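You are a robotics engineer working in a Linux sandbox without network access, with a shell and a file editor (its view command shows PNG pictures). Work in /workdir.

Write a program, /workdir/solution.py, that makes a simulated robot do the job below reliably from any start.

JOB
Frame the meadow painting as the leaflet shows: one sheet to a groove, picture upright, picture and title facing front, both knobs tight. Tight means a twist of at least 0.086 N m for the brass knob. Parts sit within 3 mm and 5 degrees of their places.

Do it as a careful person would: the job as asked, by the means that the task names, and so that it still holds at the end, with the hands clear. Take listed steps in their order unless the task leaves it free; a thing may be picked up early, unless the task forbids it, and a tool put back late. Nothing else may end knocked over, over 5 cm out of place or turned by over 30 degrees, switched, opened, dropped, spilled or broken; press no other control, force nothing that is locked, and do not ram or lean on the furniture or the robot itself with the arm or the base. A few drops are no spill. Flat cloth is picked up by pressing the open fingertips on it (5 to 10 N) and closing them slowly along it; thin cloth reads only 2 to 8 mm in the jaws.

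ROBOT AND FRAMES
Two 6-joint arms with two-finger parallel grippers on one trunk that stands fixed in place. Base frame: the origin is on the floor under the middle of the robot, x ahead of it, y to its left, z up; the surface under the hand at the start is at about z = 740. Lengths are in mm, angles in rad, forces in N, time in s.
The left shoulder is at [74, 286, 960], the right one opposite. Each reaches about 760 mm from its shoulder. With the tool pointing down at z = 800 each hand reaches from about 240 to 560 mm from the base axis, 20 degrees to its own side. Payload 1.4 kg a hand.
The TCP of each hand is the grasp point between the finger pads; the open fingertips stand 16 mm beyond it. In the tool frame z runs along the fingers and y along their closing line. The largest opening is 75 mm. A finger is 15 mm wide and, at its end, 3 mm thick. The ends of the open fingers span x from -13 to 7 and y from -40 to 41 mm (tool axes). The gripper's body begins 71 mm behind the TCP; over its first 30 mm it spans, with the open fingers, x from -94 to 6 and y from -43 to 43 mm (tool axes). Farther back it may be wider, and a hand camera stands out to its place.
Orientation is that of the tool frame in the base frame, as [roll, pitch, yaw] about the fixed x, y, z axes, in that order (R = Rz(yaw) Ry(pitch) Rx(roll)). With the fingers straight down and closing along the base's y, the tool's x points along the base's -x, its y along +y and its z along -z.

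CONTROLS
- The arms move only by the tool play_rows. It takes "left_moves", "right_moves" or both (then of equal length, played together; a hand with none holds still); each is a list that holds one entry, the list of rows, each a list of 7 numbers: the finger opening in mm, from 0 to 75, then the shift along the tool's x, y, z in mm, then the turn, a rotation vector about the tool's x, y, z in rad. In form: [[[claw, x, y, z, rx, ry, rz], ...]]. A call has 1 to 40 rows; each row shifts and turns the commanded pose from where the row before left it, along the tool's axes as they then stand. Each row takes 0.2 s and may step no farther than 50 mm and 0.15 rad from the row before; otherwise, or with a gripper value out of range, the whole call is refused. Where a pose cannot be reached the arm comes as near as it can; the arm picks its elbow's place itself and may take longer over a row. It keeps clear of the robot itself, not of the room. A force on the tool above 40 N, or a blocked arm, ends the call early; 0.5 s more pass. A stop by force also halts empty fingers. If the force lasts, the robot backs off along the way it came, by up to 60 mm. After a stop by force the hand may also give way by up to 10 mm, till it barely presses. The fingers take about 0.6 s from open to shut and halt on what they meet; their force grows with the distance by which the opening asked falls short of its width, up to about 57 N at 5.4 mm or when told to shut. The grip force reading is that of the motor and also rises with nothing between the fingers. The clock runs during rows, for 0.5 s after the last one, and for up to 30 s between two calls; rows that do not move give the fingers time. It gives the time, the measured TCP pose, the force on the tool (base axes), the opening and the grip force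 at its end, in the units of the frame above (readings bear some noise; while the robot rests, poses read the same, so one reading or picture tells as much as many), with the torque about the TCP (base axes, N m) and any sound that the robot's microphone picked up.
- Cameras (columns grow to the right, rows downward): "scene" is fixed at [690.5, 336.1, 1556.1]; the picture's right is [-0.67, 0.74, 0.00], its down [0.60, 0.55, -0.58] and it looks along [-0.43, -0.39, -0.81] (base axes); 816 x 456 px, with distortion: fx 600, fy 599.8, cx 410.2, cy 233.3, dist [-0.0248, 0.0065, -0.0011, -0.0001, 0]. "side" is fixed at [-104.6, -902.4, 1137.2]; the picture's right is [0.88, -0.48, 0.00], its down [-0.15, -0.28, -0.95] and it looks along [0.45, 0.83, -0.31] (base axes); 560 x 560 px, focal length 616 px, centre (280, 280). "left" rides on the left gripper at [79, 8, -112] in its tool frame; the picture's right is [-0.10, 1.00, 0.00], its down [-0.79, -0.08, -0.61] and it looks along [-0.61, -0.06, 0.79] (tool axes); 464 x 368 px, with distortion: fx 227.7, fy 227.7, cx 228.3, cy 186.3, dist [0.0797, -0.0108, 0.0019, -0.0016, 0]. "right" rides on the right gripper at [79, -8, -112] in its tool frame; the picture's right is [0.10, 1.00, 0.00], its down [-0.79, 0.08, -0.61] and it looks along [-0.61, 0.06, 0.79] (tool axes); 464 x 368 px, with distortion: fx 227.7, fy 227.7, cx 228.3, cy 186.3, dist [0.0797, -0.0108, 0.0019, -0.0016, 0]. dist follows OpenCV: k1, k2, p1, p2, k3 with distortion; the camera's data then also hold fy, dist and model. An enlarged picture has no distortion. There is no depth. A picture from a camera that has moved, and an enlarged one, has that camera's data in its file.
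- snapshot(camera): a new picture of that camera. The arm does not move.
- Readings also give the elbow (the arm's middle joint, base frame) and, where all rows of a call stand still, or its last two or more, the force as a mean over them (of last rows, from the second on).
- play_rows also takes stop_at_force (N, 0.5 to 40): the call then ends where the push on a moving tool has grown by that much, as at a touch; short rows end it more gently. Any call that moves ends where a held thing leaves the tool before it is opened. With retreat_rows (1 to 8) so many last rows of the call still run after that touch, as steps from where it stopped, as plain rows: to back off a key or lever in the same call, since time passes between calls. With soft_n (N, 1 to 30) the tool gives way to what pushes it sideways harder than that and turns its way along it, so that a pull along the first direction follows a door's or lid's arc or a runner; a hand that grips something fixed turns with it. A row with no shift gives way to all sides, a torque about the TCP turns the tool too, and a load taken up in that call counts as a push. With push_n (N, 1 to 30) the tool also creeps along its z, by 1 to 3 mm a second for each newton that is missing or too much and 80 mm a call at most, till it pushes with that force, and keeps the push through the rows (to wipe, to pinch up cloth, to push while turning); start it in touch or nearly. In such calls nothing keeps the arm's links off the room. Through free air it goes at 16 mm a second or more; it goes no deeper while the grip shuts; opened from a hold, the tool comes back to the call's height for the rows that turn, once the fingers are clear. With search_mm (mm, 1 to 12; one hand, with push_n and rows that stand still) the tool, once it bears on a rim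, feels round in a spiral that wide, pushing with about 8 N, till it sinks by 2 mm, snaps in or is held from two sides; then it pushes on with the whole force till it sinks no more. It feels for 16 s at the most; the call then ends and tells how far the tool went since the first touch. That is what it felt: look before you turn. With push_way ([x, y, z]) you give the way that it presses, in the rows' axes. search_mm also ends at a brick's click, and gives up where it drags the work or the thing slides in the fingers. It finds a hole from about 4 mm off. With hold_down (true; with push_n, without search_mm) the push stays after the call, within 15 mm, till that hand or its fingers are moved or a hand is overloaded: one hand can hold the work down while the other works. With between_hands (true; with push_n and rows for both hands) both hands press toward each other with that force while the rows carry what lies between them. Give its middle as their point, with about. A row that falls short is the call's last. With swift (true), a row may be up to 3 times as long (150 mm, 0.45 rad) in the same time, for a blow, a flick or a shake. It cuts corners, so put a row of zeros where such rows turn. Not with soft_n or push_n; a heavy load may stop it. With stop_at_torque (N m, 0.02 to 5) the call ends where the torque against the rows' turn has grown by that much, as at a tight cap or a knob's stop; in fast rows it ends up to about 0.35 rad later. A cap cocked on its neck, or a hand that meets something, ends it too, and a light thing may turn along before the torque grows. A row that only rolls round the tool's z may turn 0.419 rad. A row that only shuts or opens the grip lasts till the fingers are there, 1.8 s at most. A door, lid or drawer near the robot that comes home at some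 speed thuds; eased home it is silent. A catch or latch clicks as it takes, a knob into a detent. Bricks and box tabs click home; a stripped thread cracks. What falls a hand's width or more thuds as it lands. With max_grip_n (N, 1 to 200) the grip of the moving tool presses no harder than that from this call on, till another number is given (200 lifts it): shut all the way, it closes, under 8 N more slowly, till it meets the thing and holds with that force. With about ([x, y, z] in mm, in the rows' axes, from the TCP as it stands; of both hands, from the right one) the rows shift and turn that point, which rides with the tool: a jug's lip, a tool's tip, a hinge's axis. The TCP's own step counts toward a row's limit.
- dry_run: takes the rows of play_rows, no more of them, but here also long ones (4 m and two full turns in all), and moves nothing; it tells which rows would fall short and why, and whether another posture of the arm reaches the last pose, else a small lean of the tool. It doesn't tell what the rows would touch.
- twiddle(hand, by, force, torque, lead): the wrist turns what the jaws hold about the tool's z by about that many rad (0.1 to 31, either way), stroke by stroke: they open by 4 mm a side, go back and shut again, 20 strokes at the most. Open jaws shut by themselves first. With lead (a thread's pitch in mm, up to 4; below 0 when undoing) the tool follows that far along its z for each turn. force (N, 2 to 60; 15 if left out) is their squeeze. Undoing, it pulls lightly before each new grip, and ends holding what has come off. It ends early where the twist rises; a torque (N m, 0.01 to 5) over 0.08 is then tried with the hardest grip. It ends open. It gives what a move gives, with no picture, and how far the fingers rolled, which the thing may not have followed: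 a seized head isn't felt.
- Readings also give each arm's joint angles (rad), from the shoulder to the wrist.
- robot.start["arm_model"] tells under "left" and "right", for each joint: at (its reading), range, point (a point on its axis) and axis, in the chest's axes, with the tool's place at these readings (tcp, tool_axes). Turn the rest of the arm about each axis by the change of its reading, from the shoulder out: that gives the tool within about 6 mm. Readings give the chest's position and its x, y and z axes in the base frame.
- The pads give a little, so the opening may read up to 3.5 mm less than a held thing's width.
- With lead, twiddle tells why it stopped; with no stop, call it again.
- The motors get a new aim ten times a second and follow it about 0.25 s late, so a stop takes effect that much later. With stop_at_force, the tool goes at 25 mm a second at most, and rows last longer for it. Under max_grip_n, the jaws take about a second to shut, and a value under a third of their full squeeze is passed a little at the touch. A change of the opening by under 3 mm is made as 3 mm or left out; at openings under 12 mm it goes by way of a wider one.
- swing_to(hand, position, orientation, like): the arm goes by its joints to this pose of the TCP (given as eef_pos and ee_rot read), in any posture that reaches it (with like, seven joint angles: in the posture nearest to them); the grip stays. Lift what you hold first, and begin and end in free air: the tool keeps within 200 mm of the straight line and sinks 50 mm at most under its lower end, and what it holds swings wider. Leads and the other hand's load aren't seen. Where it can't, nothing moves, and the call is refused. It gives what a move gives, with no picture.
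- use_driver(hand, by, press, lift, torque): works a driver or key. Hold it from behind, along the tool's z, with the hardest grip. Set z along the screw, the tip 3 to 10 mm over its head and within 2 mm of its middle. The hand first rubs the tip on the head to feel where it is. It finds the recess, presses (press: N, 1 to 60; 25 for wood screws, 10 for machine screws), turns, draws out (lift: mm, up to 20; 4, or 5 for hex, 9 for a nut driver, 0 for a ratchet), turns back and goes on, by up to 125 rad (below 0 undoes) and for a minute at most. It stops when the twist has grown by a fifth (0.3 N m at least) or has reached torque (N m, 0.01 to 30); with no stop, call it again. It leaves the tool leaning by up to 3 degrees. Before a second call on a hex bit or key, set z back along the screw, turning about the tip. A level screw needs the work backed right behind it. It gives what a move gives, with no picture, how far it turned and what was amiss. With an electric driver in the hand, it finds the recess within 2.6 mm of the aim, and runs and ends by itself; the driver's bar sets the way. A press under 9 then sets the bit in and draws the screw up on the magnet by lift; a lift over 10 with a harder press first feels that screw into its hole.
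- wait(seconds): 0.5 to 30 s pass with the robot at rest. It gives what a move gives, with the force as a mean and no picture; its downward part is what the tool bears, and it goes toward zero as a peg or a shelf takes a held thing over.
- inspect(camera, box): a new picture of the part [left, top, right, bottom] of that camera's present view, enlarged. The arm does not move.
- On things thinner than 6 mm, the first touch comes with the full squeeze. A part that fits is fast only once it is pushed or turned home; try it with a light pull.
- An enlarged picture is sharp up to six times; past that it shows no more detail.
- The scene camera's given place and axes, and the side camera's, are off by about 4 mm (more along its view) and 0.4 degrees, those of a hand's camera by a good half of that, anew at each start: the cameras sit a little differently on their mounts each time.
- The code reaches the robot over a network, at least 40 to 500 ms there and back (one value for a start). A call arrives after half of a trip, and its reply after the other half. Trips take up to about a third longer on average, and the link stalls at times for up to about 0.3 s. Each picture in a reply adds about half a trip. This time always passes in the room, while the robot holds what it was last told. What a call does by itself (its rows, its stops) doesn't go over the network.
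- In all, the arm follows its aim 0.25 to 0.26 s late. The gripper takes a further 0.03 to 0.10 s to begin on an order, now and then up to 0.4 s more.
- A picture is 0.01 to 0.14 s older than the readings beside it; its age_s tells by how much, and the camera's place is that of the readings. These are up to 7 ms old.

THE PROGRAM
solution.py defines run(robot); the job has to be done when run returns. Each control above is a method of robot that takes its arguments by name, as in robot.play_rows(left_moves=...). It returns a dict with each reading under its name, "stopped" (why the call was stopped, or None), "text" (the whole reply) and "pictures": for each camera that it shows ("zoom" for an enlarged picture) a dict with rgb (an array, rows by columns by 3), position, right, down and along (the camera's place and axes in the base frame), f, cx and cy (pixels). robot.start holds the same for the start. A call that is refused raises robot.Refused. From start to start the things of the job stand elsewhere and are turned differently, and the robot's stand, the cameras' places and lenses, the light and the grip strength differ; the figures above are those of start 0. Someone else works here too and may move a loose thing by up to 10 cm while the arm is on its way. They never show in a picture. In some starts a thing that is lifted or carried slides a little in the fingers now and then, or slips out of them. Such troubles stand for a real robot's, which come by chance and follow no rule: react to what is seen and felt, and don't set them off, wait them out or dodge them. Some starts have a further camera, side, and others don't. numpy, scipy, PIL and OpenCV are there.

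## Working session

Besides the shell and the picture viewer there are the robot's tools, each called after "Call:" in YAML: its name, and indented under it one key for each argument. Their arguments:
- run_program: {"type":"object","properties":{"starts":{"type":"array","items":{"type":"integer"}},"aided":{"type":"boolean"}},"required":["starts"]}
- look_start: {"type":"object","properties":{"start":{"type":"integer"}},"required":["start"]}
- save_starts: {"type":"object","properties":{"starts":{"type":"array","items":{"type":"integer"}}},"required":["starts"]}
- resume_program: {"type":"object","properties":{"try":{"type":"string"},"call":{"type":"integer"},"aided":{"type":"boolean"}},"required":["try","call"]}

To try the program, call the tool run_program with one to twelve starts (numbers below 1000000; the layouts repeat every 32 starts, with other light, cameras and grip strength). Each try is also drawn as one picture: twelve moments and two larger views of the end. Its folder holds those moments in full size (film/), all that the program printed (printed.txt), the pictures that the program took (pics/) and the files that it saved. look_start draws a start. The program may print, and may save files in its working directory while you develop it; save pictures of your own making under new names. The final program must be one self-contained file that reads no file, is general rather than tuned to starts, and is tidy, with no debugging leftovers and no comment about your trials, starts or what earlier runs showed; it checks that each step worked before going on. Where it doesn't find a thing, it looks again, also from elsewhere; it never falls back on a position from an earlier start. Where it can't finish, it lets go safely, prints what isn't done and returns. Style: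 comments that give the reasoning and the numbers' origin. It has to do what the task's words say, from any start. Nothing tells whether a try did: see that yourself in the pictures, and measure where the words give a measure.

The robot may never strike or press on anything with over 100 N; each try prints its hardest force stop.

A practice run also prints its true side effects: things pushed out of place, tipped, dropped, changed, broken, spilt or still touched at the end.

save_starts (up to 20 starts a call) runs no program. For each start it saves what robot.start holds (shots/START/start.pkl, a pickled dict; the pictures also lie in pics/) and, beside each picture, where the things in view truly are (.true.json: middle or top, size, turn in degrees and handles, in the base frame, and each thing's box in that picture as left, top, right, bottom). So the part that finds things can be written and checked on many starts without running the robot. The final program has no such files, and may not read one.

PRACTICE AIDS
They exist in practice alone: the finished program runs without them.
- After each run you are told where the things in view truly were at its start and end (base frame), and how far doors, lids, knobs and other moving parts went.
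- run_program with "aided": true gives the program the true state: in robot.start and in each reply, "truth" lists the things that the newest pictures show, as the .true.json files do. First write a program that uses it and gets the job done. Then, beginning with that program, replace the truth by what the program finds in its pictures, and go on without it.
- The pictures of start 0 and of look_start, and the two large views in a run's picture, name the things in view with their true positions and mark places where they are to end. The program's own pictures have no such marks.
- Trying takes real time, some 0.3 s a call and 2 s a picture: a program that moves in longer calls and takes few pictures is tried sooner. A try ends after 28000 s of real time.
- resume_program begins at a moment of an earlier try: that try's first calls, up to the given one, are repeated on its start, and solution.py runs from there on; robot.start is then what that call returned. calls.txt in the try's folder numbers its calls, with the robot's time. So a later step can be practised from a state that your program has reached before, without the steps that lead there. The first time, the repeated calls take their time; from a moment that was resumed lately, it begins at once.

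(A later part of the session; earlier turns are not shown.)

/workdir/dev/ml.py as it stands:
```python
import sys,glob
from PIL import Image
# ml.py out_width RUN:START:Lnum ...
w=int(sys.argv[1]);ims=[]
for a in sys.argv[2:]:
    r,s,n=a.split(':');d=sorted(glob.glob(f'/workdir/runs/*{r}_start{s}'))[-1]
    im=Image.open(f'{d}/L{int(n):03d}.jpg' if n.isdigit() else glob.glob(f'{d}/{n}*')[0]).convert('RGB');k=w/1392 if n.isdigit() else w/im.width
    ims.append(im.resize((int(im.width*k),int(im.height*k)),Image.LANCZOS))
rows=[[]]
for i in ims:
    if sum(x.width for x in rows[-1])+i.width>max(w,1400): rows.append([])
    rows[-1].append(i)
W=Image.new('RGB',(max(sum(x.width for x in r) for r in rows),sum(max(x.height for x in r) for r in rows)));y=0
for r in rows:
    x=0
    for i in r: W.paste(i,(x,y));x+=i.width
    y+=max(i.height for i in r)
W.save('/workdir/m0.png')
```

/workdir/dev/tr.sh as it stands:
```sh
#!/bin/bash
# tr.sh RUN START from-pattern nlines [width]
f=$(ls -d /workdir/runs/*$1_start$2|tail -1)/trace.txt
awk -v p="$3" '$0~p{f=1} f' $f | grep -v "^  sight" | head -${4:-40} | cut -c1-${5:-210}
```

```bash
cd /workdir && for s in 13 4 2; do echo == $s; awk '/^screw/{f=1} /STATE/{f=0} f' runs/031_start$s/trace.txt | grep -E "screw|gap|tq" | sed -E 's/ +tq / /;s/err.*//' | tr '\n' ';' | cut -c1-2600; echo; done; dev/tr.sh 031 4 'STATE title' 40 200
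```

```text
== 13
screw first knob c665;    gap 4.52 ;    gap 4.31 ; 12.70 0.09; 12.80 -0.02; 11.70 0.04; 13.30 0.05;    gap 3.08 ; 13.40 0.08; 12.60 0.06; 13.70 0.07; 13.30 0.11;    gap 2.20 ; 12.90 0.08; 13.60 0.06; 13.50 0.06; 13.40 0.06;    gap 1.13 ; 13.30 0.06; 13.90 0.03; 13.80 0.09; 13.90 0.07;    gap -0.26 ; 31.50 0.20; 31.70 0.26; 33.30 0.21; 32.60 0.22; 31.90 0.15; 31.10 0.30;    gap -0.24 ; 31.10 0.10; 32.10 0.27; 33.40 0.25; 32.90 0.17; 31.10 0.13; 31.80 0.27;screw second knob c826;    gap 4.67 ;    gap 4.66 ; 13.20 0.05; 13.20 0.06; 13.40 0.06; 13.00 0.07; 12.70 0.07;    gap 3.42 ; 13.70 0.07; 13.20 0.04; 13.20 0.06; 13.80 0.05; 13.50 0.07;    gap 1.94 ; 13.10 0.06; 13.80 0.08; 13.50 0.04; 13.40 0.06; 13.10 0.04;    gap 0.58 ; 13.00 0.08; 12.90 0.10; 13.00 0.02;    gap 0.20 ; 31.90 0.11; 30.70 0.09; 30.00 0.11; 29.60 0.16; 30.60 0.22; 31.80 0.11;    gap 0.22 ; 32.90 0.27; 32.70 0.13; 31.90 0.11; 30.90 0.19; 32.10 0.10; 33.20 0.21;    gap 0.21 ; 32.40 0.16; 33.00 0.18; 31.30 0.14; 31.20 0.10; 32.40 0.17; 32.80 0.18;

== 4
screw first knob c613;    gap 4.58 ;    gap 4.43 ; 11.20 0.04; 13.40 0.01; 12.30 0.08; 12.70 0.05; 12.60 0.06;    gap 3.00 ; 12.10 0.06; 12.80 0.03; 13.00 0.07; 12.70 0.06; 12.90 0.02;    gap 1.44 ; 12.90 0.04; 12.80 0.06; 13.10 0.03; 12.10 0.08; 13.20 0.08;    gap 0.03 ; 29.70 0.08; 30.00 0.10; 30.50 0.08; 29.50 0.07; 30.90 0.09; 30.60 0.07;    gap -0.10 ; 30.40 0.07; 30.40 0.07; 30.60 0.08; 30.20 0.06; 30.40 0.05; 30.90 0.07;    gap -0.31 ; 34.40 0.05; 33.80 0.07; 33.60 0.03; 33.60 0.03; 33.80 0.06; 33.60 0.05;    gap -0.36 ; 30.70 0.07; 30.10 0.01; 30.40 0.07; 30.90 0.06; 30.40 0.06; 31.10 0.04;    gap -0.48 ; 30.90 0.06; 30.30 0.10; 30.80 0.07; 30.70 0.03; 30.20 0.06; 30.20 0.09;    gap -0.53 ; 30.70 0.05; 30.50 0.11; 30.50 0.21; 31.20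 0.16; 30.40 0.08; 29.40 0.15;    gap -0.54 ; 32.20 0.09; 31.90 0.23; 32.00 0.16; 33.50 0.28; 34.10 0.15; 32.40 0.15;    gap -0.53 ; 30.20 0.11; 29.30 0.13; 29.20 0.14; 29.90 0.21; 29.60 0.16; 29.40 0.12;screw second knob c812;    gap 4.09 ;    gap 4.74 ; 12.40 0.03; 12.30 0.06; 12.60 0.03; 12.80 0.03;    gap 3.29 ; 13.50 0.06; 13.10 0.04; 12.60 0.07; 13.20 0.04;    gap 2.13 ; 13.30 0.08; 13.50 0.02; 13.30 0.05; 13.30 0.05;    gap 0.71 ; 13.50 0.04; 12.50 0.02;    gap -0.04 ; 30.20 0.10; 31.00 0.09; 29.00 0.08; 28.90 0.18; 29.30 0.16; 29.70 0.26;    gap -0.11 ; 30.50 0.19; 31.10 0.29; 31.70 0.20; 31.60 0.12; 30.60 0.12; 30.30 0.16;

== 2
screw first knob c686;    gap 4.40 ;    gap 4.37 ; 14.20 0.13; 13.10 0.07; 12.60 0.05; 12.80 0.05;    gap 4.22 ; 14.00 0.09; 12.70 0.08; 12.80 0.07; 13.40 0.09;    gap 2.40 ; 13.30 0.04; 13.40 0.06; 13.20 0.06; 13.10 0.03;    gap 1.84 ; 13.90 -0.03; 13.40 0.07; 12.80 0.01; 14.40 0.09;    gap 0.49 ; 10.00 -0.03; 14.20 0.11; 9.80 0.10;    gap 0.44 ; 30.90 0.24; 31.50 0.19; 32.20 0.25; 32.80 0.24; 31.20 0.14; 30.60 0.23;    gap 0.40 ; 29.60 0.08; 29.80 0.22; 31.30 0.24; 32.00 0.22; 31.00 0.12; 30.00 0.14;screw second knob c841;    gap 4.38 ;    gap 4.50 ; 13.20 0.04; 12.70 0.06; 13.10 0.07; 12.60 0.07; 13.10 0.04;    gap 3.48 ; 13.60 0.06; 12.80 0.07; 14.20 0.07; 13.20 0.04; 12.90 0.05;    gap 2.35 ; 13.80 0.06; 13.30 0.07; 13.00 0.06; 13.10 0.08; 13.20 0.02;    gap 1.17 ; 14.00 0.03; 14.10 0.11; 13.50 0.11; 12.30 0.12; 9.30 0.15;    gap 0.53 ; 14.10 0.10; 13.90 0.14; 9.40 0.11;    gap 0.33 ; 31.10 0.31; 32.60 0.19; 32.60 0.15; 31.50 0.12; 30.80 0.14; 31.20 0.34;    gap 0.27 ; 30.60 0.18; 30.90 0.17; 32.60 0.23; 31.90 0.09; 30.70 0.15; 31.00 0.19;

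STATE title block call 919 cpu177
take left title block tool[-8 0 18 0 135 0] c919
  L102 le title:285/0.93 title[0.8 -0.3 0.6 0.1 -0.2 0]
  settle 1.50 [0.8 -0.6 -0.1] trim [0 0 0] c923
  settle 1.00 [-0.3 0.6 -1.2] trim [1.0 -0.6 -0.1] c925
  width 66.70 of 68.00 50.70 [1.4 0 -0.5 0 -0.1 0]
fit_part left title block c927
  L103 le+ri title:352/0.86 foot:328/0.89 u1:125/0.89 u2:17/0.71 bottom:134/0.92 title[2.1 0.7 -0.5 0 -0.2 0.1] foot[-1.3 -1.3 0 0 0 -0.6]
  L104 le+ri+ri title:404/0.88 foot:377/0.85 u1:250/0.89 u2:17/0.71 bottom:147/0.77 title[1.4 1.0 -0.3 0 0.2 0.2] foot[-1.6 -0.8 0 0 0 -0.9]
    at title [1.8 4.1 19.9 0.1 0.5 1.0] err[0.8 -0.1 -0.1] tilt0/1 c932
insert left title block  c932
  settle 0.70 [-0.2 0 -0.5] trim [-0.2 -0.3 -1.7] c935
  L105 le+ri title:413/0.88 foot:250/0.87 u1:151/0.89 bottom:65/0.65 title[0.4 0.1 -0.1 0 -0.2 0.1] foot[-0.4 0.1 0 0 0 0]
  L106 le+ri+ri title:680/0.90 foot:388/0.84 u1:154/0.90 u2:16/0.84 bottom:99/0.65 title[-0.1 0.1 0 0 0 0.1] foot[-0.8 0.2 0 0 0 0]
    at title [-0.2 0 10.7 -0.2 0.1 0.4] err[0.8 -0.3 0.7] tilt0/1 c939
  above 6.22
  above 6.44
  L107 le+ri+ri title:637/0.93 foot:386/0.85 u1:105/0.88 u2:16/0.89 bottom:118/0.86 title[0 0 0 0 0.2 -0.1] foot[0.2 0.2 0 0 0 0.1]
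    at title [-0.3 -0.9 6.6 1.0 -0.6 -0.3] err[0.6 -0.2 0.6] tilt1/1 c945
  above 6.63
TROUBLE Trouble: the title block did not go in. c945
withdraw left c945
retreat left c945
withdraw right c946
retreat right c946
STATE title block call 947 cpu184
fit_part left title block c947
  L108 le+ri+ri title:533/0.83 foot:421/0.85 u1:116/0.82 u2:18/0.78 bottom:98/0.88 title[-0.1 0 0 0 -0.1 0.1] foot[-0.1 -0.7 0 0 0 -0.2]
    at title [0.6 3.7 16.9 0.2 0.5 0.5] err[0.6 -0.5 -0.1] tilt1/1 c952
insert left title block  c952
  settle 0.70 [0 0.2 -1.1] trim [0 0 0] c953
  L109 le+ri+ri title:516/0.81 foot:426/0.84 u1:121/0.79 u2:52/0.73 bottom:152/0.82 title[0 0 0 0 0 0] foot[-0.4 0.3 0 0 0 0.1]
  L110 le+ri+ri+ri title:754/0.81 foot:552/0.82 u1:121/0.79 u2:55/0.77 bottom:144/0.66 title[-0.3 0 0.1 0 0.1 0] foot[-0.5 0.4 0 0 0 0.1]
    at title [-0.4 -0.6 12.7 -0.1 0.3 0.2] err[0.6 0.2 0.7] tilt0/1 c959
  settle 0.70 [0 0.2 -0.2] trim [-0.1 0.5 -1.3] c961
  above 6.26
  above 1.44
  L111 le+ri+ri title:571/0.93 foot:314/1.00 u1:113/0.88 u2:34/0.69 bottom:196/0.70 title[0.2 0 -0.1 0 0.2 0] foot[0.6 0.1 0 0 0 0.1]
  L112 le+ri+ri+ri title:696/0.91 foot:465/0.99 u1:112/0.88 u2:34/0.69 bottom:226/0.74 title[0.3 0 -0.1 0 0 0] foot[0.5 -0.1 0 0 0 0.1]
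  L113 le+ri+ri+ri+ri title:836/0.92 foot:600/1.00 u1:113/0.88 u2:34/0.69 bottom:217/0.67 title[0.3 0 -0.1 0 0.1 0] foot[0.5 -0.1 0 0 0 0.1]
```

```bash
cd /workdir && dev/tr.sh 031 3 'locate' 50 170; cat dev/off.py; ls runs/031_start3/pics | wc -l; ls runs/031_start3/pics | sed -n 40,60p
```

```text
locate leaflet c44
    rival 94/0.93 s55.8 [630 -47.0 740 0 0 -11.0]
    rival 65/0.64 s38.2 [639.0 -35.0 740 0 0 -12.0]
    rival 74/0.73 s43.5 [632.0 -73.0 740 0 0 -5.0]
    rival 73/0.72 s43.0 [629.0 -53.0 740 0 0 -10]
    rival 70/0.73 s43.6 [625.0 -92.0 740 0 0 -10]
    rival 85/0.98 s58.5 [633.0 -50 740 0 0 -11.0]
    rival 73/0.73 s43.7 [624.0 -94.0 740 0 0 -11.0]
    rival 61/0.70 s41.8 [630 -73.0 740 0 0 -8.0]
    rival 85/0.97 s57.9 [632.0 -53.0 740 0 0 -11.0]
  confirm leaflet True [629.0 -39.0 740 0 0 -10] -> [722. -68. 872.] h-11 lean0 truth ([724.0, -60.0, 873.0], -11.0, 0) None c48
  L001 confirm leaflet:85/0.98 leaflet[2.8 -2.9 0 0 0 -0.5]
locate foot c48
    rival 312/0.98 s58.8 [513.0 -28.0 762.0 0 0 8.0]
    rival 206/0.68 s40.3 [515.0 -43.0 762.0 0 0 8.0]
    rival 203/0.66 s39.4 [509.0 -3.0 762.0 0 0 8.0]
    rival 312/0.98 s57.2 [512.0 -28.0 762.0 0 0 8.0]
    rival 176/0.58 s34.7 [518.0 -65.0 762.0 0 0 8.0]
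    rival 270/0.92 s55.4 [513.0 -28.0 762.0 0 0 8.0]
    rival 270/0.92 s55.4 [513.0 -28.0 762.0 0 0 8.0]
  confirm foot True [512.0 -27.0 762.0 0 0 8.0] -> [513. -28. 751.] h8 lean0 truth ([512.0, -26.0, 751.0], 8.0, 0) None c52
  L002 confirm foot:270/0.92 foot[-0.1 -0.1 0 0 0 0]
locate board c52
    rival 148/0.91 s259.6 [469.0 -296.0 761.0 0 0 -3.0]
    rival 148/0.91 s258.7 [470 -296.0 761.0 0 0 -3.0]
    rival 147/0.90 s257.4 [469.0 -296.0 761.0 0 0 -3.0]
    rival 147/0.90 s255.7 [469.0 -296.0 761.0 0 0 -3.0]
    rival 38/0.23 s103.9 [474.0 -288.0 761.0 0 0 -16.0]
    rival 165/0.88 s260.6 [469.0 -296.0 761.0 0 0 -3.0]
    rival 165/0.88 s260.6 [469.0 -296.0 761.0 0 0 -3.0]
    rival 165/0.88 s260.9 [469.0 -296.0 761.0 0 0 -3.0]
    rival 165/0.88 s260.9 [469.0 -296.0 761.0 0 0 -3.0]
  confirm board True [469.0 -295.0 761.0 0 0 -3.0] -> [ 469. -296.  751.] h-3 lean0 truth ([468.0, -293.0, 750.0], -3.0, 0) None c56
  L003 confirm board:165/0.88 u1:172/0.97 u2:142/0.93 k1:27/0.82 k2:24/0.75 top:85/0.90 board[-0.4 -0.4 0 0 0 0.2]
locate rack c56
    rival 276/0.66 s39.6 [473.0 246.0 749.0 0 0 2.0]
    rival 279/0.67 s39.2 [474.0 246.0 749.0 0 0 2.0]
    rival 194/0.47 s27.8 [473.0 228.0 749.0 0 0 2.0]
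    rival 205/0.50 s27.9 [475.0 229.0 749.0 0 0 2.0]
    rival 277/0.66 s39.0 [473.0 246.0 749.0 0 0 2.0]
    rival 253/0.68 s40.8 [474.0 247.0 749.0 0 0 2.0]
    rival 253/0.67 s40.4 [473.0 245.0 749.0 0 0 2.0]
    rival 251/0.68 s40.6 [474.0 247.0 749.0 0 0 2.0]
  confirm rack True [473.0 246.0 749.0 0 0 2.0] -> [474. 247. 756.] h2 lean0 truth ([471.0, 248.0, 755.0], 2.0, 0) None c60
  L004 confirm rack:253/0.68 rack[0.3 1.1 0 0 0 0]
locate bottom rail c60
park left c60
park right c61
  suspects [290 -575.0] 0.17@245,-450 0.15@246,-453 0.15@245,-486
  suspects [520 -575.0] 0.13@600,-645 0.12@600,-623 0.14@616,-615
# offline harness: exec(open('dev/off.py').read())
import glob,os
os.environ['OPENBLAS_NUM_THREADS']=os.environ['OMP_NUM_THREADS']='1'
for _f in sorted(glob.glob('/workdir/dev/src/[a-z]_*.py'))+['/workdir/dev/dv.py']: exec(compile(open(_f).read(),_f,'exec'))
class Fake:
    class Refused(Exception): pass
    def __init__(s,n):
        s.start=pickle.load(open(f'/workdir/shots/{n}/start.pkl','rb'));s.W=None;s.calls=0;s.rows=0
    def play_rows(s,left_moves=None,right_moves=None,**k):
        r={'stopped':None};s.calls+=1
        for h,m in(('left',left_moves),('right',right_moves)):
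            a=s.W.arms[h];T=a.aim;w=a.claw
            for row in (m[0] if m else []):
                assert np.linalg.norm(row[1:4])<=50 and np.linalg.norm(row[4:])<=0.15,row
                s.rows+=1;T=T@twist(np.array(row[1:]))
            r.update({h+'_eef_pos':T[:3,3],h+'_ee_rot':Rotation.from_matrix(T[:3,:3]).as_euler('xyz'),h+'_gripper_width':w,h+'_contact_force':[0,0,0],h+'_ft_torque':[0,0,0],h+'_grip_force':0})
        return r
def rundir(r,s): return sorted(glob.glob(f'/workdir/runs/*{r}_start{s}'))[-1]
def load_look(r,s,k):
    """-> W, views, doubts, truth"""
    d,doubts,pics,now=pickle.load(open(f'{rundir(r,s)}/L{k:03d}.pkl','rb'));W=set_state(d,None);views=[]
    keep={h:(a.joints,a.slack) for h,a in W.arms.items()}
    for p in pics:
        T=p['pose'];P=Picture(dict(rgb=cv2.imdecode(p['png'],1),f=p['f'],cx=p['middle'][0]+.5,cy=p['middle'][1]+.5,position=T[:3,3],right=T[:3,0],down=T[:3,1],along=T[:3,2]))
        cam,names,eye,arms=p['how']
        for h,(j,sl) in arms.items(): W.arms[h].joints,W.arms[h].slack=j,sl
        views.append(W.view(cam,P,names,eye));views[-1].how=p["how"]
    for h,(j,sl) in keep.items(): W.arms[h].joints,W.arms[h].slack=j,sl
    return W,views,doubts,now
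LEAF={2:(153,10,-12),3:(115,-27,-19),5:(140,52,3),9:(151,4,10),16:(147,14,3)}
def planned(n):
    R=Fake(n);T=all_truth(n);W=truth_bench(Fitter(R),T);R.W=W;W.lost.clear()
    if n in LEAF: x,y,a=LEAF[n];W.put('leaflet',W.pose('foot')@level(x,y,TABLE_Z-FOOT_Z,a))
    for a in W.arms.values(): a.joints=a.goal=a.inverse(PARKED[a.hand])[0];a.aim=PARKED[a.hand]
    g=W.foot_goal()
    if not unhandy(W.pose('foot'))<max(unhandy(g)+.5,1): W.put('foot',g)
    return W
618
041_right.png
044_right.json
044_right.png
047_right.json
047_right.png
050_right.json
050_right.png
052_right.json
052_right.png
055_right.json
055_right.png
058_right.json
058_right.png
062_right.json
062_right.png
064_right.json
064_right.png
067_zoom.json
067_zoom.png
069_zoom.json
069_zoom.png
```

```bash
cd /workdir && cat dev/src/b_shapes.py | sed -n 1,142p
```

```text
# ---------------------------------------------------------------------------
# The kit, measured in enlarged pictures. All bodies have x toward the back of
# the frame, y to its left and z up.
# ---------------------------------------------------------------------------

TABLE_Z = 740.0
FOOT_Z, BOARD_Z, RACK_Z = 762.0, 761.0, 749.0  # top faces, which hold the origins of these three
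FRAME_X = 14.0  # plane of the frame on the foot
POST_Y = 64.0
POST_HEIGHT, STUD_HEIGHT = 157.0, 28.0
POST_TENON, RAIL_TENON, TITLE_TENON = 16.0, 10.0, 8.0
RAIL_LENGTH = 100.6
RAIL_FLOOR = 14.0  # the sheets stand on the floor of the bottom rail's channel
GROOVE_PITCH, GROOVE_WIDTH = 6.2, 3.1
SHEET_WIDTH, SHEET_HEIGHT = 112.0, 148.0
TOP_HEIGHT = 20.0
THREAD, PITCH = 4.6, 0.8  # a knob slides down its stud to this height; from there on it is screwed
SHEETS = ["backing board", "meadow painting", "window mount", "clear pane"]  # from the rear groove to the front one
POSTS, KNOBS = ["first upright", "second upright"], ["first knob", "second knob"]


def foot_shape():
    shape = Shape().box(span(0, 96), span(0, 190), (-20, 0))
    for side in (-1, 1):
        shape.rim(span(FRAME_X, 22.8), span(side * POST_Y, 12.8), 0)
    return shape.rim(span(FRAME_X, 10.8), span(0, 60.8), 0).rim(span(-29, 8.8), span(0, 40.8), 0)


def board_shape():
    shape = Shape().box(span(0, 190), span(0, 260), (-20.7, 0))
    return shape.rim(span(0, 8.8), span(85, 40.8), 0).rim(span(45, 10.8), span(-65, 60.8), 0)


def rack_shape():
    shape = Shape().box(span(0, 160), span(0, 280), (-8, 0))
    for x, y, side in itertools.product((-50, 52), (-70, 70), (-1, 1)):
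        shape.box(span(x + side * 5.5, 8), span(y, 80), (0, 22))
    return shape


def post_shape():
    """Origin on the shoulder above the tenon; the grooves face +y."""
    shape, top = Shape(), POST_HEIGHT
    shape.block((-16, 16), (-7, 7), (0, top)).tenon(11, 6, POST_TENON)
    shape.rod(0, 0, (top, top + STUD_HEIGHT - 1), 2.4).rim((-16, 16), (-7, 7), top)
    shape.line((-16, 13, 0), (-16, -7, 0), (16, -7, 0), (16, 13, 0))
    walls = [-16] + [k * GROOVE_PITCH + s * GROOVE_WIDTH / 2 for k in (-1.5, -0.5, 0.5, 1.5) for s in (-1, 1)] + [16]
    for a, b in zip(walls[::2], walls[1::2]):
        # The last 4 mm of each rib are bevelled as a lead-in for the sheets.
        shape.block((a, b), (7, 13), (0, top - 2)).line((a, 13, 0), (b, 13, 0))
    for x in walls:
        # One rib looks like the next, so in full length they would outvote the edges that tell them apart.
        shape.line((x, 13, top - 4), (x, 13, 0 if abs(x) == 16 else top - 30))
    return shape.line((-16, -7, 0), (-16, -7, top)).line((16, -7, 0), (16, -7, top))


def rail_shape():
    """Origin on the shoulder above the tenon."""
    ys = span(0, RAIL_LENGTH)
    half = [(16, 0), (16, 20), (11.7, 20), (11.7, RAIL_FLOOR)]
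    shape = Shape().profile(half + [(-x, z) for x, z in half[::-1]], ys).tenon(5, 30, RAIL_TENON)
    return shape.block((-16, 16), ys, (0, RAIL_FLOOR)).block((-16, -11.7), ys, (0, 20)).block((11.7, 16), ys, (0, 20))


def top_shape():
    """Origin under the middle. The channel for the sheets is on the underside, out of sight."""
    shape = Shape().box(span(0, 32), span(0, 142), (0, TOP_HEIGHT))
    return shape.ring(0, -POST_Y, TOP_HEIGHT, 3.15, 8).ring(0, POST_Y, TOP_HEIGHT, 3.15, 8)


def title_shape():
    """Origin on the shoulder above the tenon; the plate is on the sloping face."""
    section, ys = [(-8, 0), (8, 0), (8, 16), (0, 16), (-8, 2)], span(0, 68)
    shape = Shape().profile(section, ys).solid([(x, y, z) for x, z in section for y in ys])
    low, high = (-7.5, 3.5), (-1.1, 14.8)
    shape.line(*[(x, y, z) for (x, z), y in ((low, -31), (low, 31), (high, 31), (high, -31), (low, -31))])
    return shape.tenon(4, 20, TITLE_TENON)


def knob_shape():
    """Origin under the middle: a knurled collar with a ball on it."""
    return Shape().rod(0, 0, (1.5, 10), 8.9).ring(0, 0, 10, 8.9).ball((0, 0, 15.3), 6.3)


def sheet_shape(side=0.0, end=0.0, window=False):
    """Origin under the middle of the lower edge. A picture or a window may leave borders of these widths."""
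    xs, ys, zs = (-1, 1), span(0, SHEET_WIDTH), (0, SHEET_HEIGHT)
    shape, (a, b), (c, d) = Shape().box(xs, ys, zs), span(0, SHEET_WIDTH - 2 * side), (end, SHEET_HEIGHT - end)
    for x in xs[:bool(side) + window]:
        shape.line((x, a, c), (x, b, c), (x, b, d), (x, a, d), (x, a, c))
    if window:
        shape.opaque = (Shape().block(xs, (ys[0], a), zs).block(xs, (b, ys[1]), zs)
                        .block(xs, ys, (0, c)).block(xs, ys, (d, SHEET_HEIGHT)).solids)
    return shape


def leaflet_shape():
    """Origin under the lower edge of its sheet, which leans back by 30 degrees on a stand with two ribs."""
    shape = Shape().line((0, -210, 1), (153, -210, 265), (153, 210, 265), (0, 210, 1)).rim((0, 193), (-210, 210), 1)
    shape.solid([(x + back, y, z) for x, z in ((0, 0), (153, 265)) for y in (-210, 210) for back in (0, 2)])
    for rib in (-126, 126):
        shape.line((5, rib, 1), (183, rib, 1), (123, rib, 210))
        shape.solid([(x, y, z) for x, z in ((2, 0), (183, 0), (123, 210)) for y in span(rib, 2)])
    return shape


# The slab that the arms stand on, the mast behind them, and the table.
SURROUNDINGS = (Shape().block((-80, 166), span(0, 870), (795, 864)).block((-100, 30), span(0, 120), (860, 1800))
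                .block((0, 2000), span(0, 3000), (TABLE_Z - 300, TABLE_Z)))

SHAPES = {"leaflet": leaflet_shape(), "foot": foot_shape(), "board": board_shape(), "rack": rack_shape(),
          "bottom rail": rail_shape(), "top rail": top_shape(), "title block": title_shape(),
          **dict.fromkeys(POSTS, post_shape()), **dict.fromkeys(KNOBS, knob_shape()),
          **dict(zip(SHEETS, [sheet_shape(), sheet_shape(8, 10), sheet_shape(12, 16, True), sheet_shape(3, 3, True)]))}

FAINT = ["board", "rack", *SHEETS, *KNOBS]  # pale, clear or shiny: a good part of their edges may not show

# Where the board and the rack keep their parts.
STORED = {POSTS[0]: ("board", shift(62, 85)), POSTS[1]: ("board", shift(62, 15)),
          KNOBS[0]: ("board", shift(-62, 105)), KNOBS[1]: ("board", shift(-62, 60)),
          "top rail": ("board", shift(-58, -45)),
          **{name: ("rack", shift(x, y)) for name, (x, y) in zip(SHEETS, [(52, -70), (52, 70), (-50, -70), (-50, 70)])}}
# The board has slots for these two as well, but they mostly lie about.
SLOTS = {"bottom rail": ("board", shift(45, -65)), "title block": ("board", shift(0, 85))}


# A finger is a wedge with a straight edge at x = 6. Its sections: z, the x of the slanting edge, thickness.
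FINGER = np.array([(16, -6, 3), (-8, -26, 6), (-26, -44, 10), (-42, -66, 16), (-56, -95, 21), (-71, -95, 21)], float)


@functools.lru_cache(maxsize=None)
def hand_shape(opening):
    """The hand without its camera, in the tool's frame; measured in side views."""
    shape = Shape()
    for side in (-1, 1):
        for pair in zip(FINGER, FINGER[1:]):
            shape.solid([(x, side * (opening / 2 + y), z) for z, far, thick in pair
                         for x, y in ((6, 0), (6, thick), (far, 0), (far, min(thick, 3 + thick / 3)))])
    shape.block((-95, 6), (-42, 42), (-93, -64)).block((-96, -73), (-14, 14), (-110, -93))
    return shape.rod(-44, 0, (-198, -93), 30)
```

```bash
cd /workdir && grep -E "confirm bottom|L00[5-9]" runs/031_start3/trace.txt | head -8 | cut -c1-200; grep -B8 "L006" runs/031_start3/trace.txt | cut -c1-150; python dev/ml.py 900 031:3:L006; cat dev/src/c_vision.py
```

```text
  confirm bottom rail False [423.0 537.0 756.0 126.0 2.0 -126.0] -> [392. 564. 756.] h-148 lean90 truth ([584.0, -392.0, 760.0], 35.0, 14) None c88
  L005 confirm bottom:50/0.17 bottom[0 0 -0.3 1.2 -1.8 0]
  confirm bottom rail False [588.0 -395.0 750 0 0 -149.0] -> [ 585. -377.  755.] h21 lean0 truth ([584.0, -392.0, 760.0], 35.0, 14) None c90
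  L006 confirm bottom:172/0.64 bottom[1.1 -1.2 0.2 2.9 10.9 5.9]
  confirm bottom rail False [247.0 -118.0 756.0 -127.0 0 -127.0] -> [ 241. -126.  762.] h14 lean103 truth ([584.0, -392.0, 760.0], 35.0, 14) None c94
  L007 confirm bottom:69/0.18 bottom[-1.2 0.8 -0.5 4.3 -5.1 -6.9]
  confirm bottom rail False [389.0 300 765.0 -1.0 90 1.0] -> [407. 310. 764.] h-178 lean180 truth ([584.0, -392.0, 760.0], 35.0, 14) None c96
  L008 confirm bottom:157/0.60 bottom[-3.9 -1.6 -3.9 1.7 3.9 -1.2]
  confirm bottom rail False [423.0 537.0 756.0 126.0 2.0 -126.0] -> [392. 564. 756.] h-148 lean90 truth ([584.0, -392.0, 760.0], 35.0, 14) None c88
  L005 confirm bottom:50/0.17 bottom[0 0 -0.3 1.2 -1.8 0]
    rival 86/0.42 s25.3 [582.0 -401.0 749.0 -7.0 42.0 25.0]
    rival 167/0.57 s33.4 [588.0 -389.0 752.0 -16.0 0 -154.0]
    rival 135/0.47 s27.3 [588.0 -386.0 750 1.0 14.0 28.0]
    rival 190/0.62 s36.5 [590 -396.0 752.0 -17.0 0 -154.0]
    rival 172/0.64 s37.8 [586.0 -377.0 750 1.0 11.0 27.0]
  confirm bottom rail False [588.0 -395.0 750 0 0 -149.0] -> [ 585. -377.  755.] h21 lean0 truth ([584.0, -392.0, 760.0], 35.0, 14) None c90
  L006 confirm bottom:172/0.64 bottom[1.1 -1.2 0.2 2.9 10.9 5.9]


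# ---------------------------------------------------------------------------
# Seeing: the edges of the shapes are fitted to the edges in the pictures
# ---------------------------------------------------------------------------

EDGE_FLOOR = 1.6  # tone per pixel; the wood's grain stays under it
EDGE_TRUST = 0.5  # weight of an edge point; neighbours share their errors, so it counts as 1.4 pixels of noise
CREASE = 0.4  # an edge within a body's outline has its own colour on both sides, so it is faint and counts less
BINS = 12  # edges are sorted by direction


class Lens:
    """A camera without distortion, and its pose."""

    def __init__(self, data):
        # OpenCV counts from the middle of the first pixel, the cameras from its corner.
        self.f, self.middle = data["f"], np.array([data["cx"], data["cy"]]) - 0.5
        self.size, axes = np.array(data["rgb"].shape[1::-1]), np.c_[data["right"], data["down"], data["along"]]
        self.pose = frame(Rotation.from_matrix(axes).as_matrix(), data["position"])

    def at(self, pose):
        moved = copy.copy(self)
        moved.pose = pose
        return moved

    def pixels(self, points):
        """Where points show that are given in the camera's frame."""
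        return self.middle + self.f * points[..., :2] / np.maximum(points[..., 2:], 1.0)

    def shows(self, points):
        pixels = self.pixels(points)
        return np.all((pixels >= 3) & (pixels <= self.size - 4), axis=-1) & (points[..., 2] > 0)


class Picture(Lens):
    """One picture, freed of distortion."""

    def __init__(self, data):
        super().__init__(data)
        self.rgb = np.ascontiguousarray(data["rgb"])
        if "dist" in data:
            def matrix(fy):
                return np.array([[self.f, 0, self.middle[0]], [0, fy, self.middle[1]], [0, 0, 1]])
            maps = cv2.initUndistortRectifyMap(matrix(data["fy"]), np.asarray(data["dist"], float), None,
                                               matrix(self.f), self.rgb.shape[1::-1], cv2.CV_32FC1)
            self.rgb = cv2.remap(self.rgb, *maps, cv2.INTER_CUBIC, borderMode=cv2.BORDER_REPLICATE)
        # The root of the brightness gives edges in the shade the same weight as those in the light.
        self.tone = cv2.GaussianBlur(np.sqrt(self.rgb.astype(np.float32) * 255), (0, 0), 0.8)
        self.explained = np.zeros(self.rgb.shape[:2], np.uint8)  # where edges do not count in a search

    def sample(self, pixels):
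        pixels = pixels.astype(np.float32)
        return cv2.remap(self.tone, pixels[..., 0], pixels[..., 1], cv2.INTER_LINEAR, borderMode=cv2.BORDER_REPLICATE)

    def distances(self):
        """For each direction of the normal, every pixel's distance from the next such edge; 255 outside."""
        smooth = cv2.GaussianBlur(self.tone, (0, 0), 0.7)
        gx, gy = (cv2.Sobel(smooth, cv2.CV_32F, *d) for d in ((1, 0), (0, 1)))
        xx, yy, xy = (gx * gx).sum(2), (gy * gy).sum(2), (gx * gy).sum(2)
        angle = 0.5 * np.arctan2(2 * xy, xx - yy)
        strength = np.sqrt(xx + yy) / 8
        floor = max(EDGE_FLOOR, 2.5 * float(np.median(strength)))
        dx, dy = ((strength * f(angle) * 50).astype(np.int16) for f in (np.cos, np.sin))
        found = cv2.Canny(dx, dy, floor * 50, floor * 100, L2gradient=True) > 255 * self.explained
        maps = []
        for k in range(BINS):
            alike = found & (np.cos(2 * (angle - k * np.pi / BINS)) > np.cos(2 * 16 * DEG))
            faint, firm = (np.minimum(cv2.distanceTransform((~edges).astype(np.uint8), cv2.DIST_L2, 3), 254)
                           for edges in (alike, alike & (strength > 4 * floor)))
            # Faint lines are common and prove little, so even a hit on one counts as 1.3 pixels off.
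            maps.append(np.pad(np.minimum(np.hypot(faint, 1.3), firm), 1, constant_values=255))
        return np.array(maps, np.float32)

    def nearness(self, u, v, angles, width):
        """1 for a pixel on an edge with a normal at that angle, a half if it is `width` off."""
        u, v = (np.clip(w + 1.5, 0, size + 1).astype(int) for w, size in zip((u, v), self.size))
        far = self.distances[np.round(angles / np.pi * BINS).astype(int) % BINS, v, u]
        # A point that has left the picture speaks neither for nor against.
        return np.where(far == 255, 0.2, 1 / (1 + (far / width) ** 2))


def place(poses, chain):
    """A chain is a list of poses and names of poses, each given in the frame of the one before."""
    pose = np.eye(4)
    for link in chain:
        pose = pose @ (poses[link] if isinstance(link, str) else link)
    return pose


class View:
    """A picture, the chain of its camera, the bodies to fit (name: shape, chain) and those that only hide."""

    def __init__(self, picture, camera, bodies, screens=()):
        self.picture, self.camera, self.bodies, self.screens = picture, camera, bodies, list(screens)

    def trace(self, poses, spacing):
        """Pick points on all edges that this view should show."""
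        picture, camera = self.picture, place(poses, self.camera)
        blockers = [(shape, inv(place(poses, chain)) @ camera, grow)
                    for group, grow in ((self.bodies.values(), -0.15), (self.screens, 0.6)) for shape, chain in group]
        seen, normals, bodies = [], [], []
        for k, (shape, to_body, _) in enumerate(blockers[:len(self.bodies)]):
            ends = carry(inv(to_body), shape.outline(to_body[:3, 3]))
            ends = ends[ends[..., 2].min(axis=1) > 15]
            way = np.diff(picture.pixels(ends), axis=1)[:, 0]
            length = np.linalg.norm(way, axis=1)
            counts = np.where(length < 1.5, 0, np.clip(np.round(length / spacing), 1, 400)).astype(int)
            index = np.repeat(np.arange(len(ends)), counts)
            part = ((np.arange(len(index)) - (counts.cumsum() - counts)[index] + 0.5) / counts[index])[:, None]
            # Spaced evenly in the picture, not along the edge.
            part = part * ends[index, 0, 2:] / (part * ends[index, 0, 2:] + (1 - part) * ends[index, 1, 2:])
            seen.append(ends[index, 0] * (1 - part) + ends[index, 1] * part)
            normals.append(unit(way[index])[:, ::-1] * (1, -1))
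            bodies.append(np.full(len(index), k))
        seen, normals, bodies = map(np.concatenate, (seen, normals, bodies))
        clear = picture.shows(seen)
        for blocker, to_body, grow in blockers:
            clear[clear] = ~blocker.hides(carry(to_body, seen[clear]), to_body[:3, 3], grow)
        self.seen, self.normals, bodies = seen[clear], normals[clear], bodies[clear]
        self.names, self.weights, self.points = np.array(list(self.bodies))[bodies], np.ones(len(bodies)), {}
        for k, (name, (shape, to_body, _)) in enumerate(zip(self.bodies, blockers)):
            own, aside = self.seen[bodies == k], 0.4 * np.pad(self.normals[bodies == k], ((0, 0), (0, 1)))
            within = [shape.hides(carry(to_body, 1.5 * (own + side * aside)), to_body[:3, 3], 0) for side in (-1, 1)]
            self.points[name], self.weights[bodies == k] = carry(to_body, own), np.where(within[0] & within[1], CREASE, 1)

    def project(self, poses):
        to_camera = inv(place(poses, self.camera))
        return self.picture.pixels(np.concatenate(
            [carry(to_camera @ place(poses, chain), self.points[name]) for name, (_, chain) in self.bodies.items()]))

    def match(self, reach):
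        """Offset along the normal from each traced point to the most fitting edge, and that edge's worth."""
        if not len(self.seen):
            return np.zeros(0), np.zeros(0)
        steps = np.arange(-2 * reach - 2, 2 * reach + 2.1, 0.5)
        across = self.picture.pixels(self.seen)[:, None] + steps[:, None] * self.normals[:, None]
        along = self.normals[:, None, ::-1] * (1, -1)
        tone = np.mean([self.picture.sample(across + t * along) for t in (-2, -1, 0, 1, 2)], axis=0)
        slope = np.linalg.norm(tone[:, 2:] - tone[:, :-2], axis=2)
        before, at, after = slope[:, :-2], slope[:, 1:-1], slope[:, 2:]
        steps = steps[2:-2]
        worth = at ** 2 / (at ** 2 + (2 * EDGE_FLOOR) ** 2)
        score = np.where((at >= before) & (at > after), worth * at ** 0.25, 0) * np.exp(-0.5 * (steps / reach) ** 2)
        row, best = np.arange(len(score)), score.argmax(axis=1)
        bend = np.minimum(before - 2 * at + after, -1e-6)[row, best]
        offset = steps[best] + 0.5 * np.clip(0.5 * (before - after)[row, best] / bend, -1, 1)
        return offset, np.where(score[row, best] > 0, worth[row, best], 0)

    def insight(self, poses, name, spots, found=False):
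        """For each spot, what this view tells of how one body lies to the others there, as an inverse covariance.

        That is by the edges that should show, or only by those that are `found` in the picture.
        """
        self.trace(poses, 4)
        # An edge fixes a body across the plane through itself and the eye; 10 mm of it do so to 0.4 mm.
        camera, weights = place(poses, self.camera), self.weights * 4 * self.seen[:, 2] / self.picture.f * 0.6
        planes = unit(np.c_[self.normals, -(self.normals * self.seen[:, :2]).sum(axis=1) / self.seen[:, 2]]) @ camera[:3, :3].T
        if found:
            weights = weights * lies_on(*self.match(1.2))
        weights = weights * np.exp(-0.5 * (cdist(spots, carry(camera, self.seen)) / 28) ** 2)
        doubts = [np.linalg.inv(np.einsum("sn,ni,nj->sij", weights * pick, planes, planes) + 1e-4 * np.eye(3))
                  for pick in (self.names == name, self.names != name)]
        return np.linalg.inv(sum(doubts) + 0.25 ** 2 * np.eye(3))  # the shapes are true to about 0.25 mm


def lies_on(offset, worth):
    return (np.abs(offset) < 1.0) & (worth > 0.3)


class Fit:
    """Finds the free poses at which the views' bodies lie on the pictures' edges.

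    `free` gives for each such pose the square root of its covariance, so that
    the unknowns z count in standard deviations and |z|^2 is their prior.
    """

    def __init__(self, poses, free, views):
        self.prior, self.views = poses, views
        self.free = {name: root[:, np.abs(root).any(axis=0)] for name, root in free.items()}
        ends = np.cumsum([0] + [root.shape[1] for root in self.free.values()])
        self.slots = {name: slice(a, b) for name, a, b in zip(self.free, ends, ends[1:])}
        self.z = np.zeros(ends[-1])
        self.covariance = np.eye(ends[-1])
        self.bodies = list(dict.fromkeys(name for view in views for name in view.bodies))
        self.count, self.total = dict.fromkeys(self.bodies, 0), dict.fromkeys(self.bodies, 0)  # points found and sought

    def __getitem__(self, name):
        return self.prior[name] @ twist(self.free[name] @ self.z[self.slots[name]]) if name in self.free else self.prior[name]

    def poses(self):
        return {name: self[name] for name in self.prior}

    def rates(self, view, spacing):
        """Trace a view; how the pixels of its points move with z."""
        poses = self.poses()
        view.trace(poses, spacing)
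        pixels = view.project(poses)
        rates = np.zeros((len(pixels), 2, len(self.z)))
        links = {link for chain in (view.camera, *(chain for _, chain in view.bodies.values()))
                 for link in chain if isinstance(link, str)}
        for name in links & set(self.free):
            for k, column in enumerate(self.free[name].T, self.slots[name].start):
                rates[..., k] = (view.project({**poses, name: poses[name] @ twist(1e-3 * column)}) - pixels) / 1e-3
        return rates

    def search(self, views, names, samples=3000):
        """Anneal a swarm of guesses for these bodies, from the doubt that is left down to about two pixels."""
        random, root, voters = np.random.default_rng(0), np.linalg.cholesky(self.covariance), []
        for view in views:
            rates = self.rates(view, 5) @ root
            # A small body gets as many votes as a large one.
            shares = sum((view.names == name) / max(view.weights[view.names == name].sum(), 1) for name in names)
            pick = random.random(len(rates)) < view.weights * shares * 300 / len(names) / len(views)
            voters.append((view.picture, view.picture.pixels(view.seen[pick]), np.arctan2(*view.normals[pick].T[::-1]), rates[pick]))
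        rates = np.concatenate([rates for *_, rates in voters])
        if len(rates) < 6:
            return
        _, sizes, modes = np.linalg.svd(rates.reshape(-1, len(self.z)) / np.sqrt(len(rates)), full_matrices=False)
        # Only the ways of moving that show in these pictures are tried.
        sizes, modes = sizes[:max(1, np.sum(sizes > 0.2))], modes[:max(1, np.sum(sizes > 0.2))]

        def scores(swarm, width):
            near = [picture.nearness(*(pixels[:, k] + swarm @ (modes @ moves[:, k].T) for k in (0, 1)), angles, width)
                    for picture, pixels, angles, moves in voters]
            return np.concatenate(near, axis=1).mean(axis=1) - 0.004 * (swarm ** 2).sum(axis=1)

        swarm = 1.2 * random.standard_normal((3 * samples, len(sizes))) * (np.arange(3 * samples) > 0)[:, None]
        width = max(2.0, sizes[0] / 7)
        for left in range(int(np.log(width / 1.5) / np.log(1.45)) + 2, -1, -1):
            ranked = swarm[np.argsort(-scores(swarm, width))]
            # Guesses that are nearly alike count once, so that rival solutions stay alive.
            cells = np.round(ranked[:samples // 2] * sizes / (2 * width))
            best = ranked[np.sort(np.unique(cells, axis=0, return_index=True)[1])[:8 + 8 * left]]
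            stride = np.minimum(0.6, width / np.maximum(sizes, 1e-6))
            noise = random.standard_normal((samples, len(sizes))) * stride * random.uniform(0.2, 1.2, (samples, 1))
            swarm = np.r_[best, best[random.integers(len(best), size=samples)] + noise]
            width = max(1.5, width / 1.45)
        self.z = self.z + root @ (best[0] @ modes)

    def refine(self, views, names, reaches=(3, 2, 1.5, 1.2)):
        """Robust Gauss-Newton steps on the distances from these bodies' points to the nearest edges."""
        for reach in reaches:
            rate = np.concatenate([np.einsum("nkd,nk->nd", self.rates(view, 6), view.normals) for view in views])
            offset, worth = np.concatenate([view.match(reach) for view in views], axis=1)
            bodies, step = np.concatenate([view.names for view in views]), np.zeros(len(self.z))
            trust = EDGE_TRUST * worth * np.concatenate([view.weights for view in views]) * np.isin(bodies, names)
            for _ in range(6):
                weight = trust / (1 + ((offset - rate @ step) / (0.5 * reach)) ** 2) ** 2
                information = np.eye(len(step)) + rate.T @ (rate * weight[:, None])
                step = np.linalg.solve(information, rate.T @ (weight * offset) - self.z)
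            self.z = self.z + step
        self.covariance = np.linalg.inv(information)
        for name in names:
            self.count[name] = int(lies_on(offset - rate @ step, worth)[bodies == name].sum())
            self.total[name] = int((bodies == name).sum())
        return self

    def solve(self, last=None):
        """Take in the views one by one. The body `last` is only sought after that, in all of them at once."""
        first = [name for name in self.bodies if name != last]
        for k, view in enumerate(self.views if first else ()):
            self.search([view], first)
            if last or view is not self.views[-1]:
                self.refine(self.views[:k + 1], first, (3, 1.5))
        if last:
            self.search(self.views, [last])
        return self.refine(self.views, self.bodies)

    def support(self, *names):
        """The share of these bodies' edge points that were found."""
        return sum(self.count[name] for name in names) / max(1, sum(self.total[name] for name in names))

    def score(self):
        """Each body earns up to 60 for the share of its edges that were found."""
        return sum(self.support(name) * min(count, 60) for name, count in self.count.items()) - 0.1 * self.z @ self.z

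    def sees(self, *names):
        """Whether bodies are there. On floor boards, up to six in ten of a small one's points find some edge by chance."""
        return sum(self.count[name] for name in names) >= 15 and self.support(*names) > (0.55 if names[0] in FAINT else 0.7)

    def misses(self, *names):
        """Whether bodies should show and do not."""
        return sum(self.total[name] for name in names) >= 15 and self.support(*names) < 0.45

    def root(self, name):
        """Square root of the covariance that is left for a free pose."""
        slot = self.slots[name]
        return self.free[name] @ np.linalg.cholesky(self.covariance[slot, slot])
```

View /workdir/m0.png

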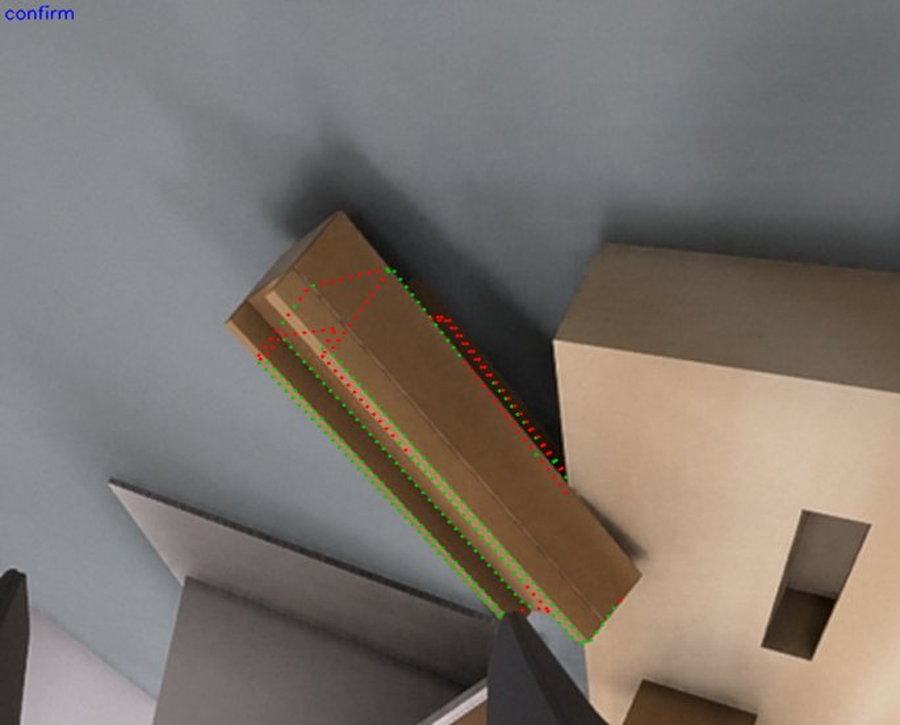

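```bash
cd /workdir && for f in runs/03[01]_start*/trace.txt runs/02[6-9]_start*/trace.txt; do awk '/^take/{t=1;next} t&&/^  L[0-9]/{print $3;t=0}' $f; done | sed -E 's/:[0-9]+\//: /' | sort | awk '{a[$1]=a[$1]" "$2} END{for(k in a)print k,a[k]}'; echo; for f in runs/03[01]_start*/trace.txt; do awk '/^hand_over|^set_down/{t=1;next} t&&/^  L[0-9]/{print $3;t=0}' $f; done | sed -E 's/:[0-9]+\//: /' | sort | awk '{a[$1]=a[$1]" "$2} END{for(k in a)print k,a[k]}'; echo; for f in runs/03[01]_start*/trace.txt; do awk '/^  L[0-9]/{l=$3} /^    at /{print l}' $f; done | sed -E 's/:[0-9]+\//: /' | sort | awk '{a[$1]=a[$1]" "$2;n[$1]++} END{for(k in a)print k,n[k],substr(a[k],1,60)}'; echo; for f in runs/03[01]_start*/trace.txt; do awk '/^  L[0-9]/{l=$3} /^    sits /{print l}' $f; done | sed -E 's/:[0-9]+\//: /' | sort | awk '{a[$1]=a[$1]" "$2;n[$1]++} END{for(k in a)print k,n[k],substr(a[k],1,60)}'
```

```text
board:  0.00 0.54 0.59 0.61 0.63 0.84 0.93 0.98 0.98 1.00 1.00 1.00 1.00 1.00 1.00
top:  0.91 0.91 0.93 0.98
rack:  0.00 0.61 0.62 0.64 0.69 0.70 0.70 0.70 0.70 0.70 0.72 0.76 0.76 0.76 0.76 0.80 0.81 0.83 0.84 0.84 0.84 0.86 0.92 0.97
u1:  0.95 0.96 0.99
u2:  0.92 0.94 1.00
title:  0.92 0.92 0.92 0.92 0.92 0.93 0.93
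k1:  0.75 0.81 0.85 0.88
k2:  0.82 0.85 0.86 0.90
foot:  0.20 0.92 1.00 1.00 1.00 1.00 1.00 1.00 1.00 1.00
bottom:  0.55 0.56 0.58 0.59 0.81 0.85 0.86 0.86 0.92 0.92 0.92 0.93 0.94 0.94 0.95 0.95 0.95 0.98

window:  0.87
backing:  0.76 0.81 0.89
u2:  0.88 0.92
title:  0.78 0.90 0.98
meadow:  0.69 0.76 0.87
clear:  0.78
bottom:  0.48 0.55 0.63 0.65 0.79 0.79 0.83 0.94

window: 17  0.68 0.69 0.74 0.77 0.77 0.79 0.79 0.80 0.81 0.82 0.82 0.82
top: 13  0.76 0.79 0.80 0.84 0.84 0.84 0.85 0.86 0.86 0.87 0.87 0.89
backing: 12  0.93 0.94 0.95 0.96 0.96 0.96 0.97 0.97 0.98 0.98 0.98 0.99
u1: 11  0.76 0.88 0.88 0.90 0.91 0.91 0.93 0.95 0.98 0.99 0.99
u2: 9  0.88 0.89 0.90 0.91 0.93 0.93 0.94 0.96 0.97
title: 22  0.65 0.78 0.80 0.80 0.81 0.81 0.82 0.83 0.83 0.83 0.83 0.85
k1: 8  0.69 0.69 0.70 0.73 0.74 0.74 0.79 0.83
meadow: 14  0.74 0.76 0.77 0.77 0.78 0.78 0.79 0.80 0.80 0.84 0.85 0.85
k2: 11  0.66 0.67 0.69 0.70 0.71 0.73 0.77 0.77 0.78 0.79 0.81
clear: 17  0.66 0.68 0.69 0.71 0.71 0.74 0.74 0.77 0.78 0.79 0.79 0.80
bottom: 24  0.79 0.79 0.80 0.80 0.80 0.81 0.81 0.82 0.82 0.83 0.83 0.83

window: 4  0.69 0.72 0.77 0.87
top: 4  0.86 0.86 0.88 0.91
backing: 3  0.78 0.87 0.89
u1: 3  0.88 0.92 0.97
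u2: 3  0.88 0.95 0.97
title: 4  0.96 0.96 0.96 0.99
k1: 4  0.66 0.68 0.76 0.77
meadow: 3  0.76 0.82 0.91
k2: 4  0.72 0.75 0.76 0.80
clear: 5  0.73 0.75 0.82 0.86 0.86
bottom: 6  0.76 0.81 0.84 0.84 0.88 0.93
```

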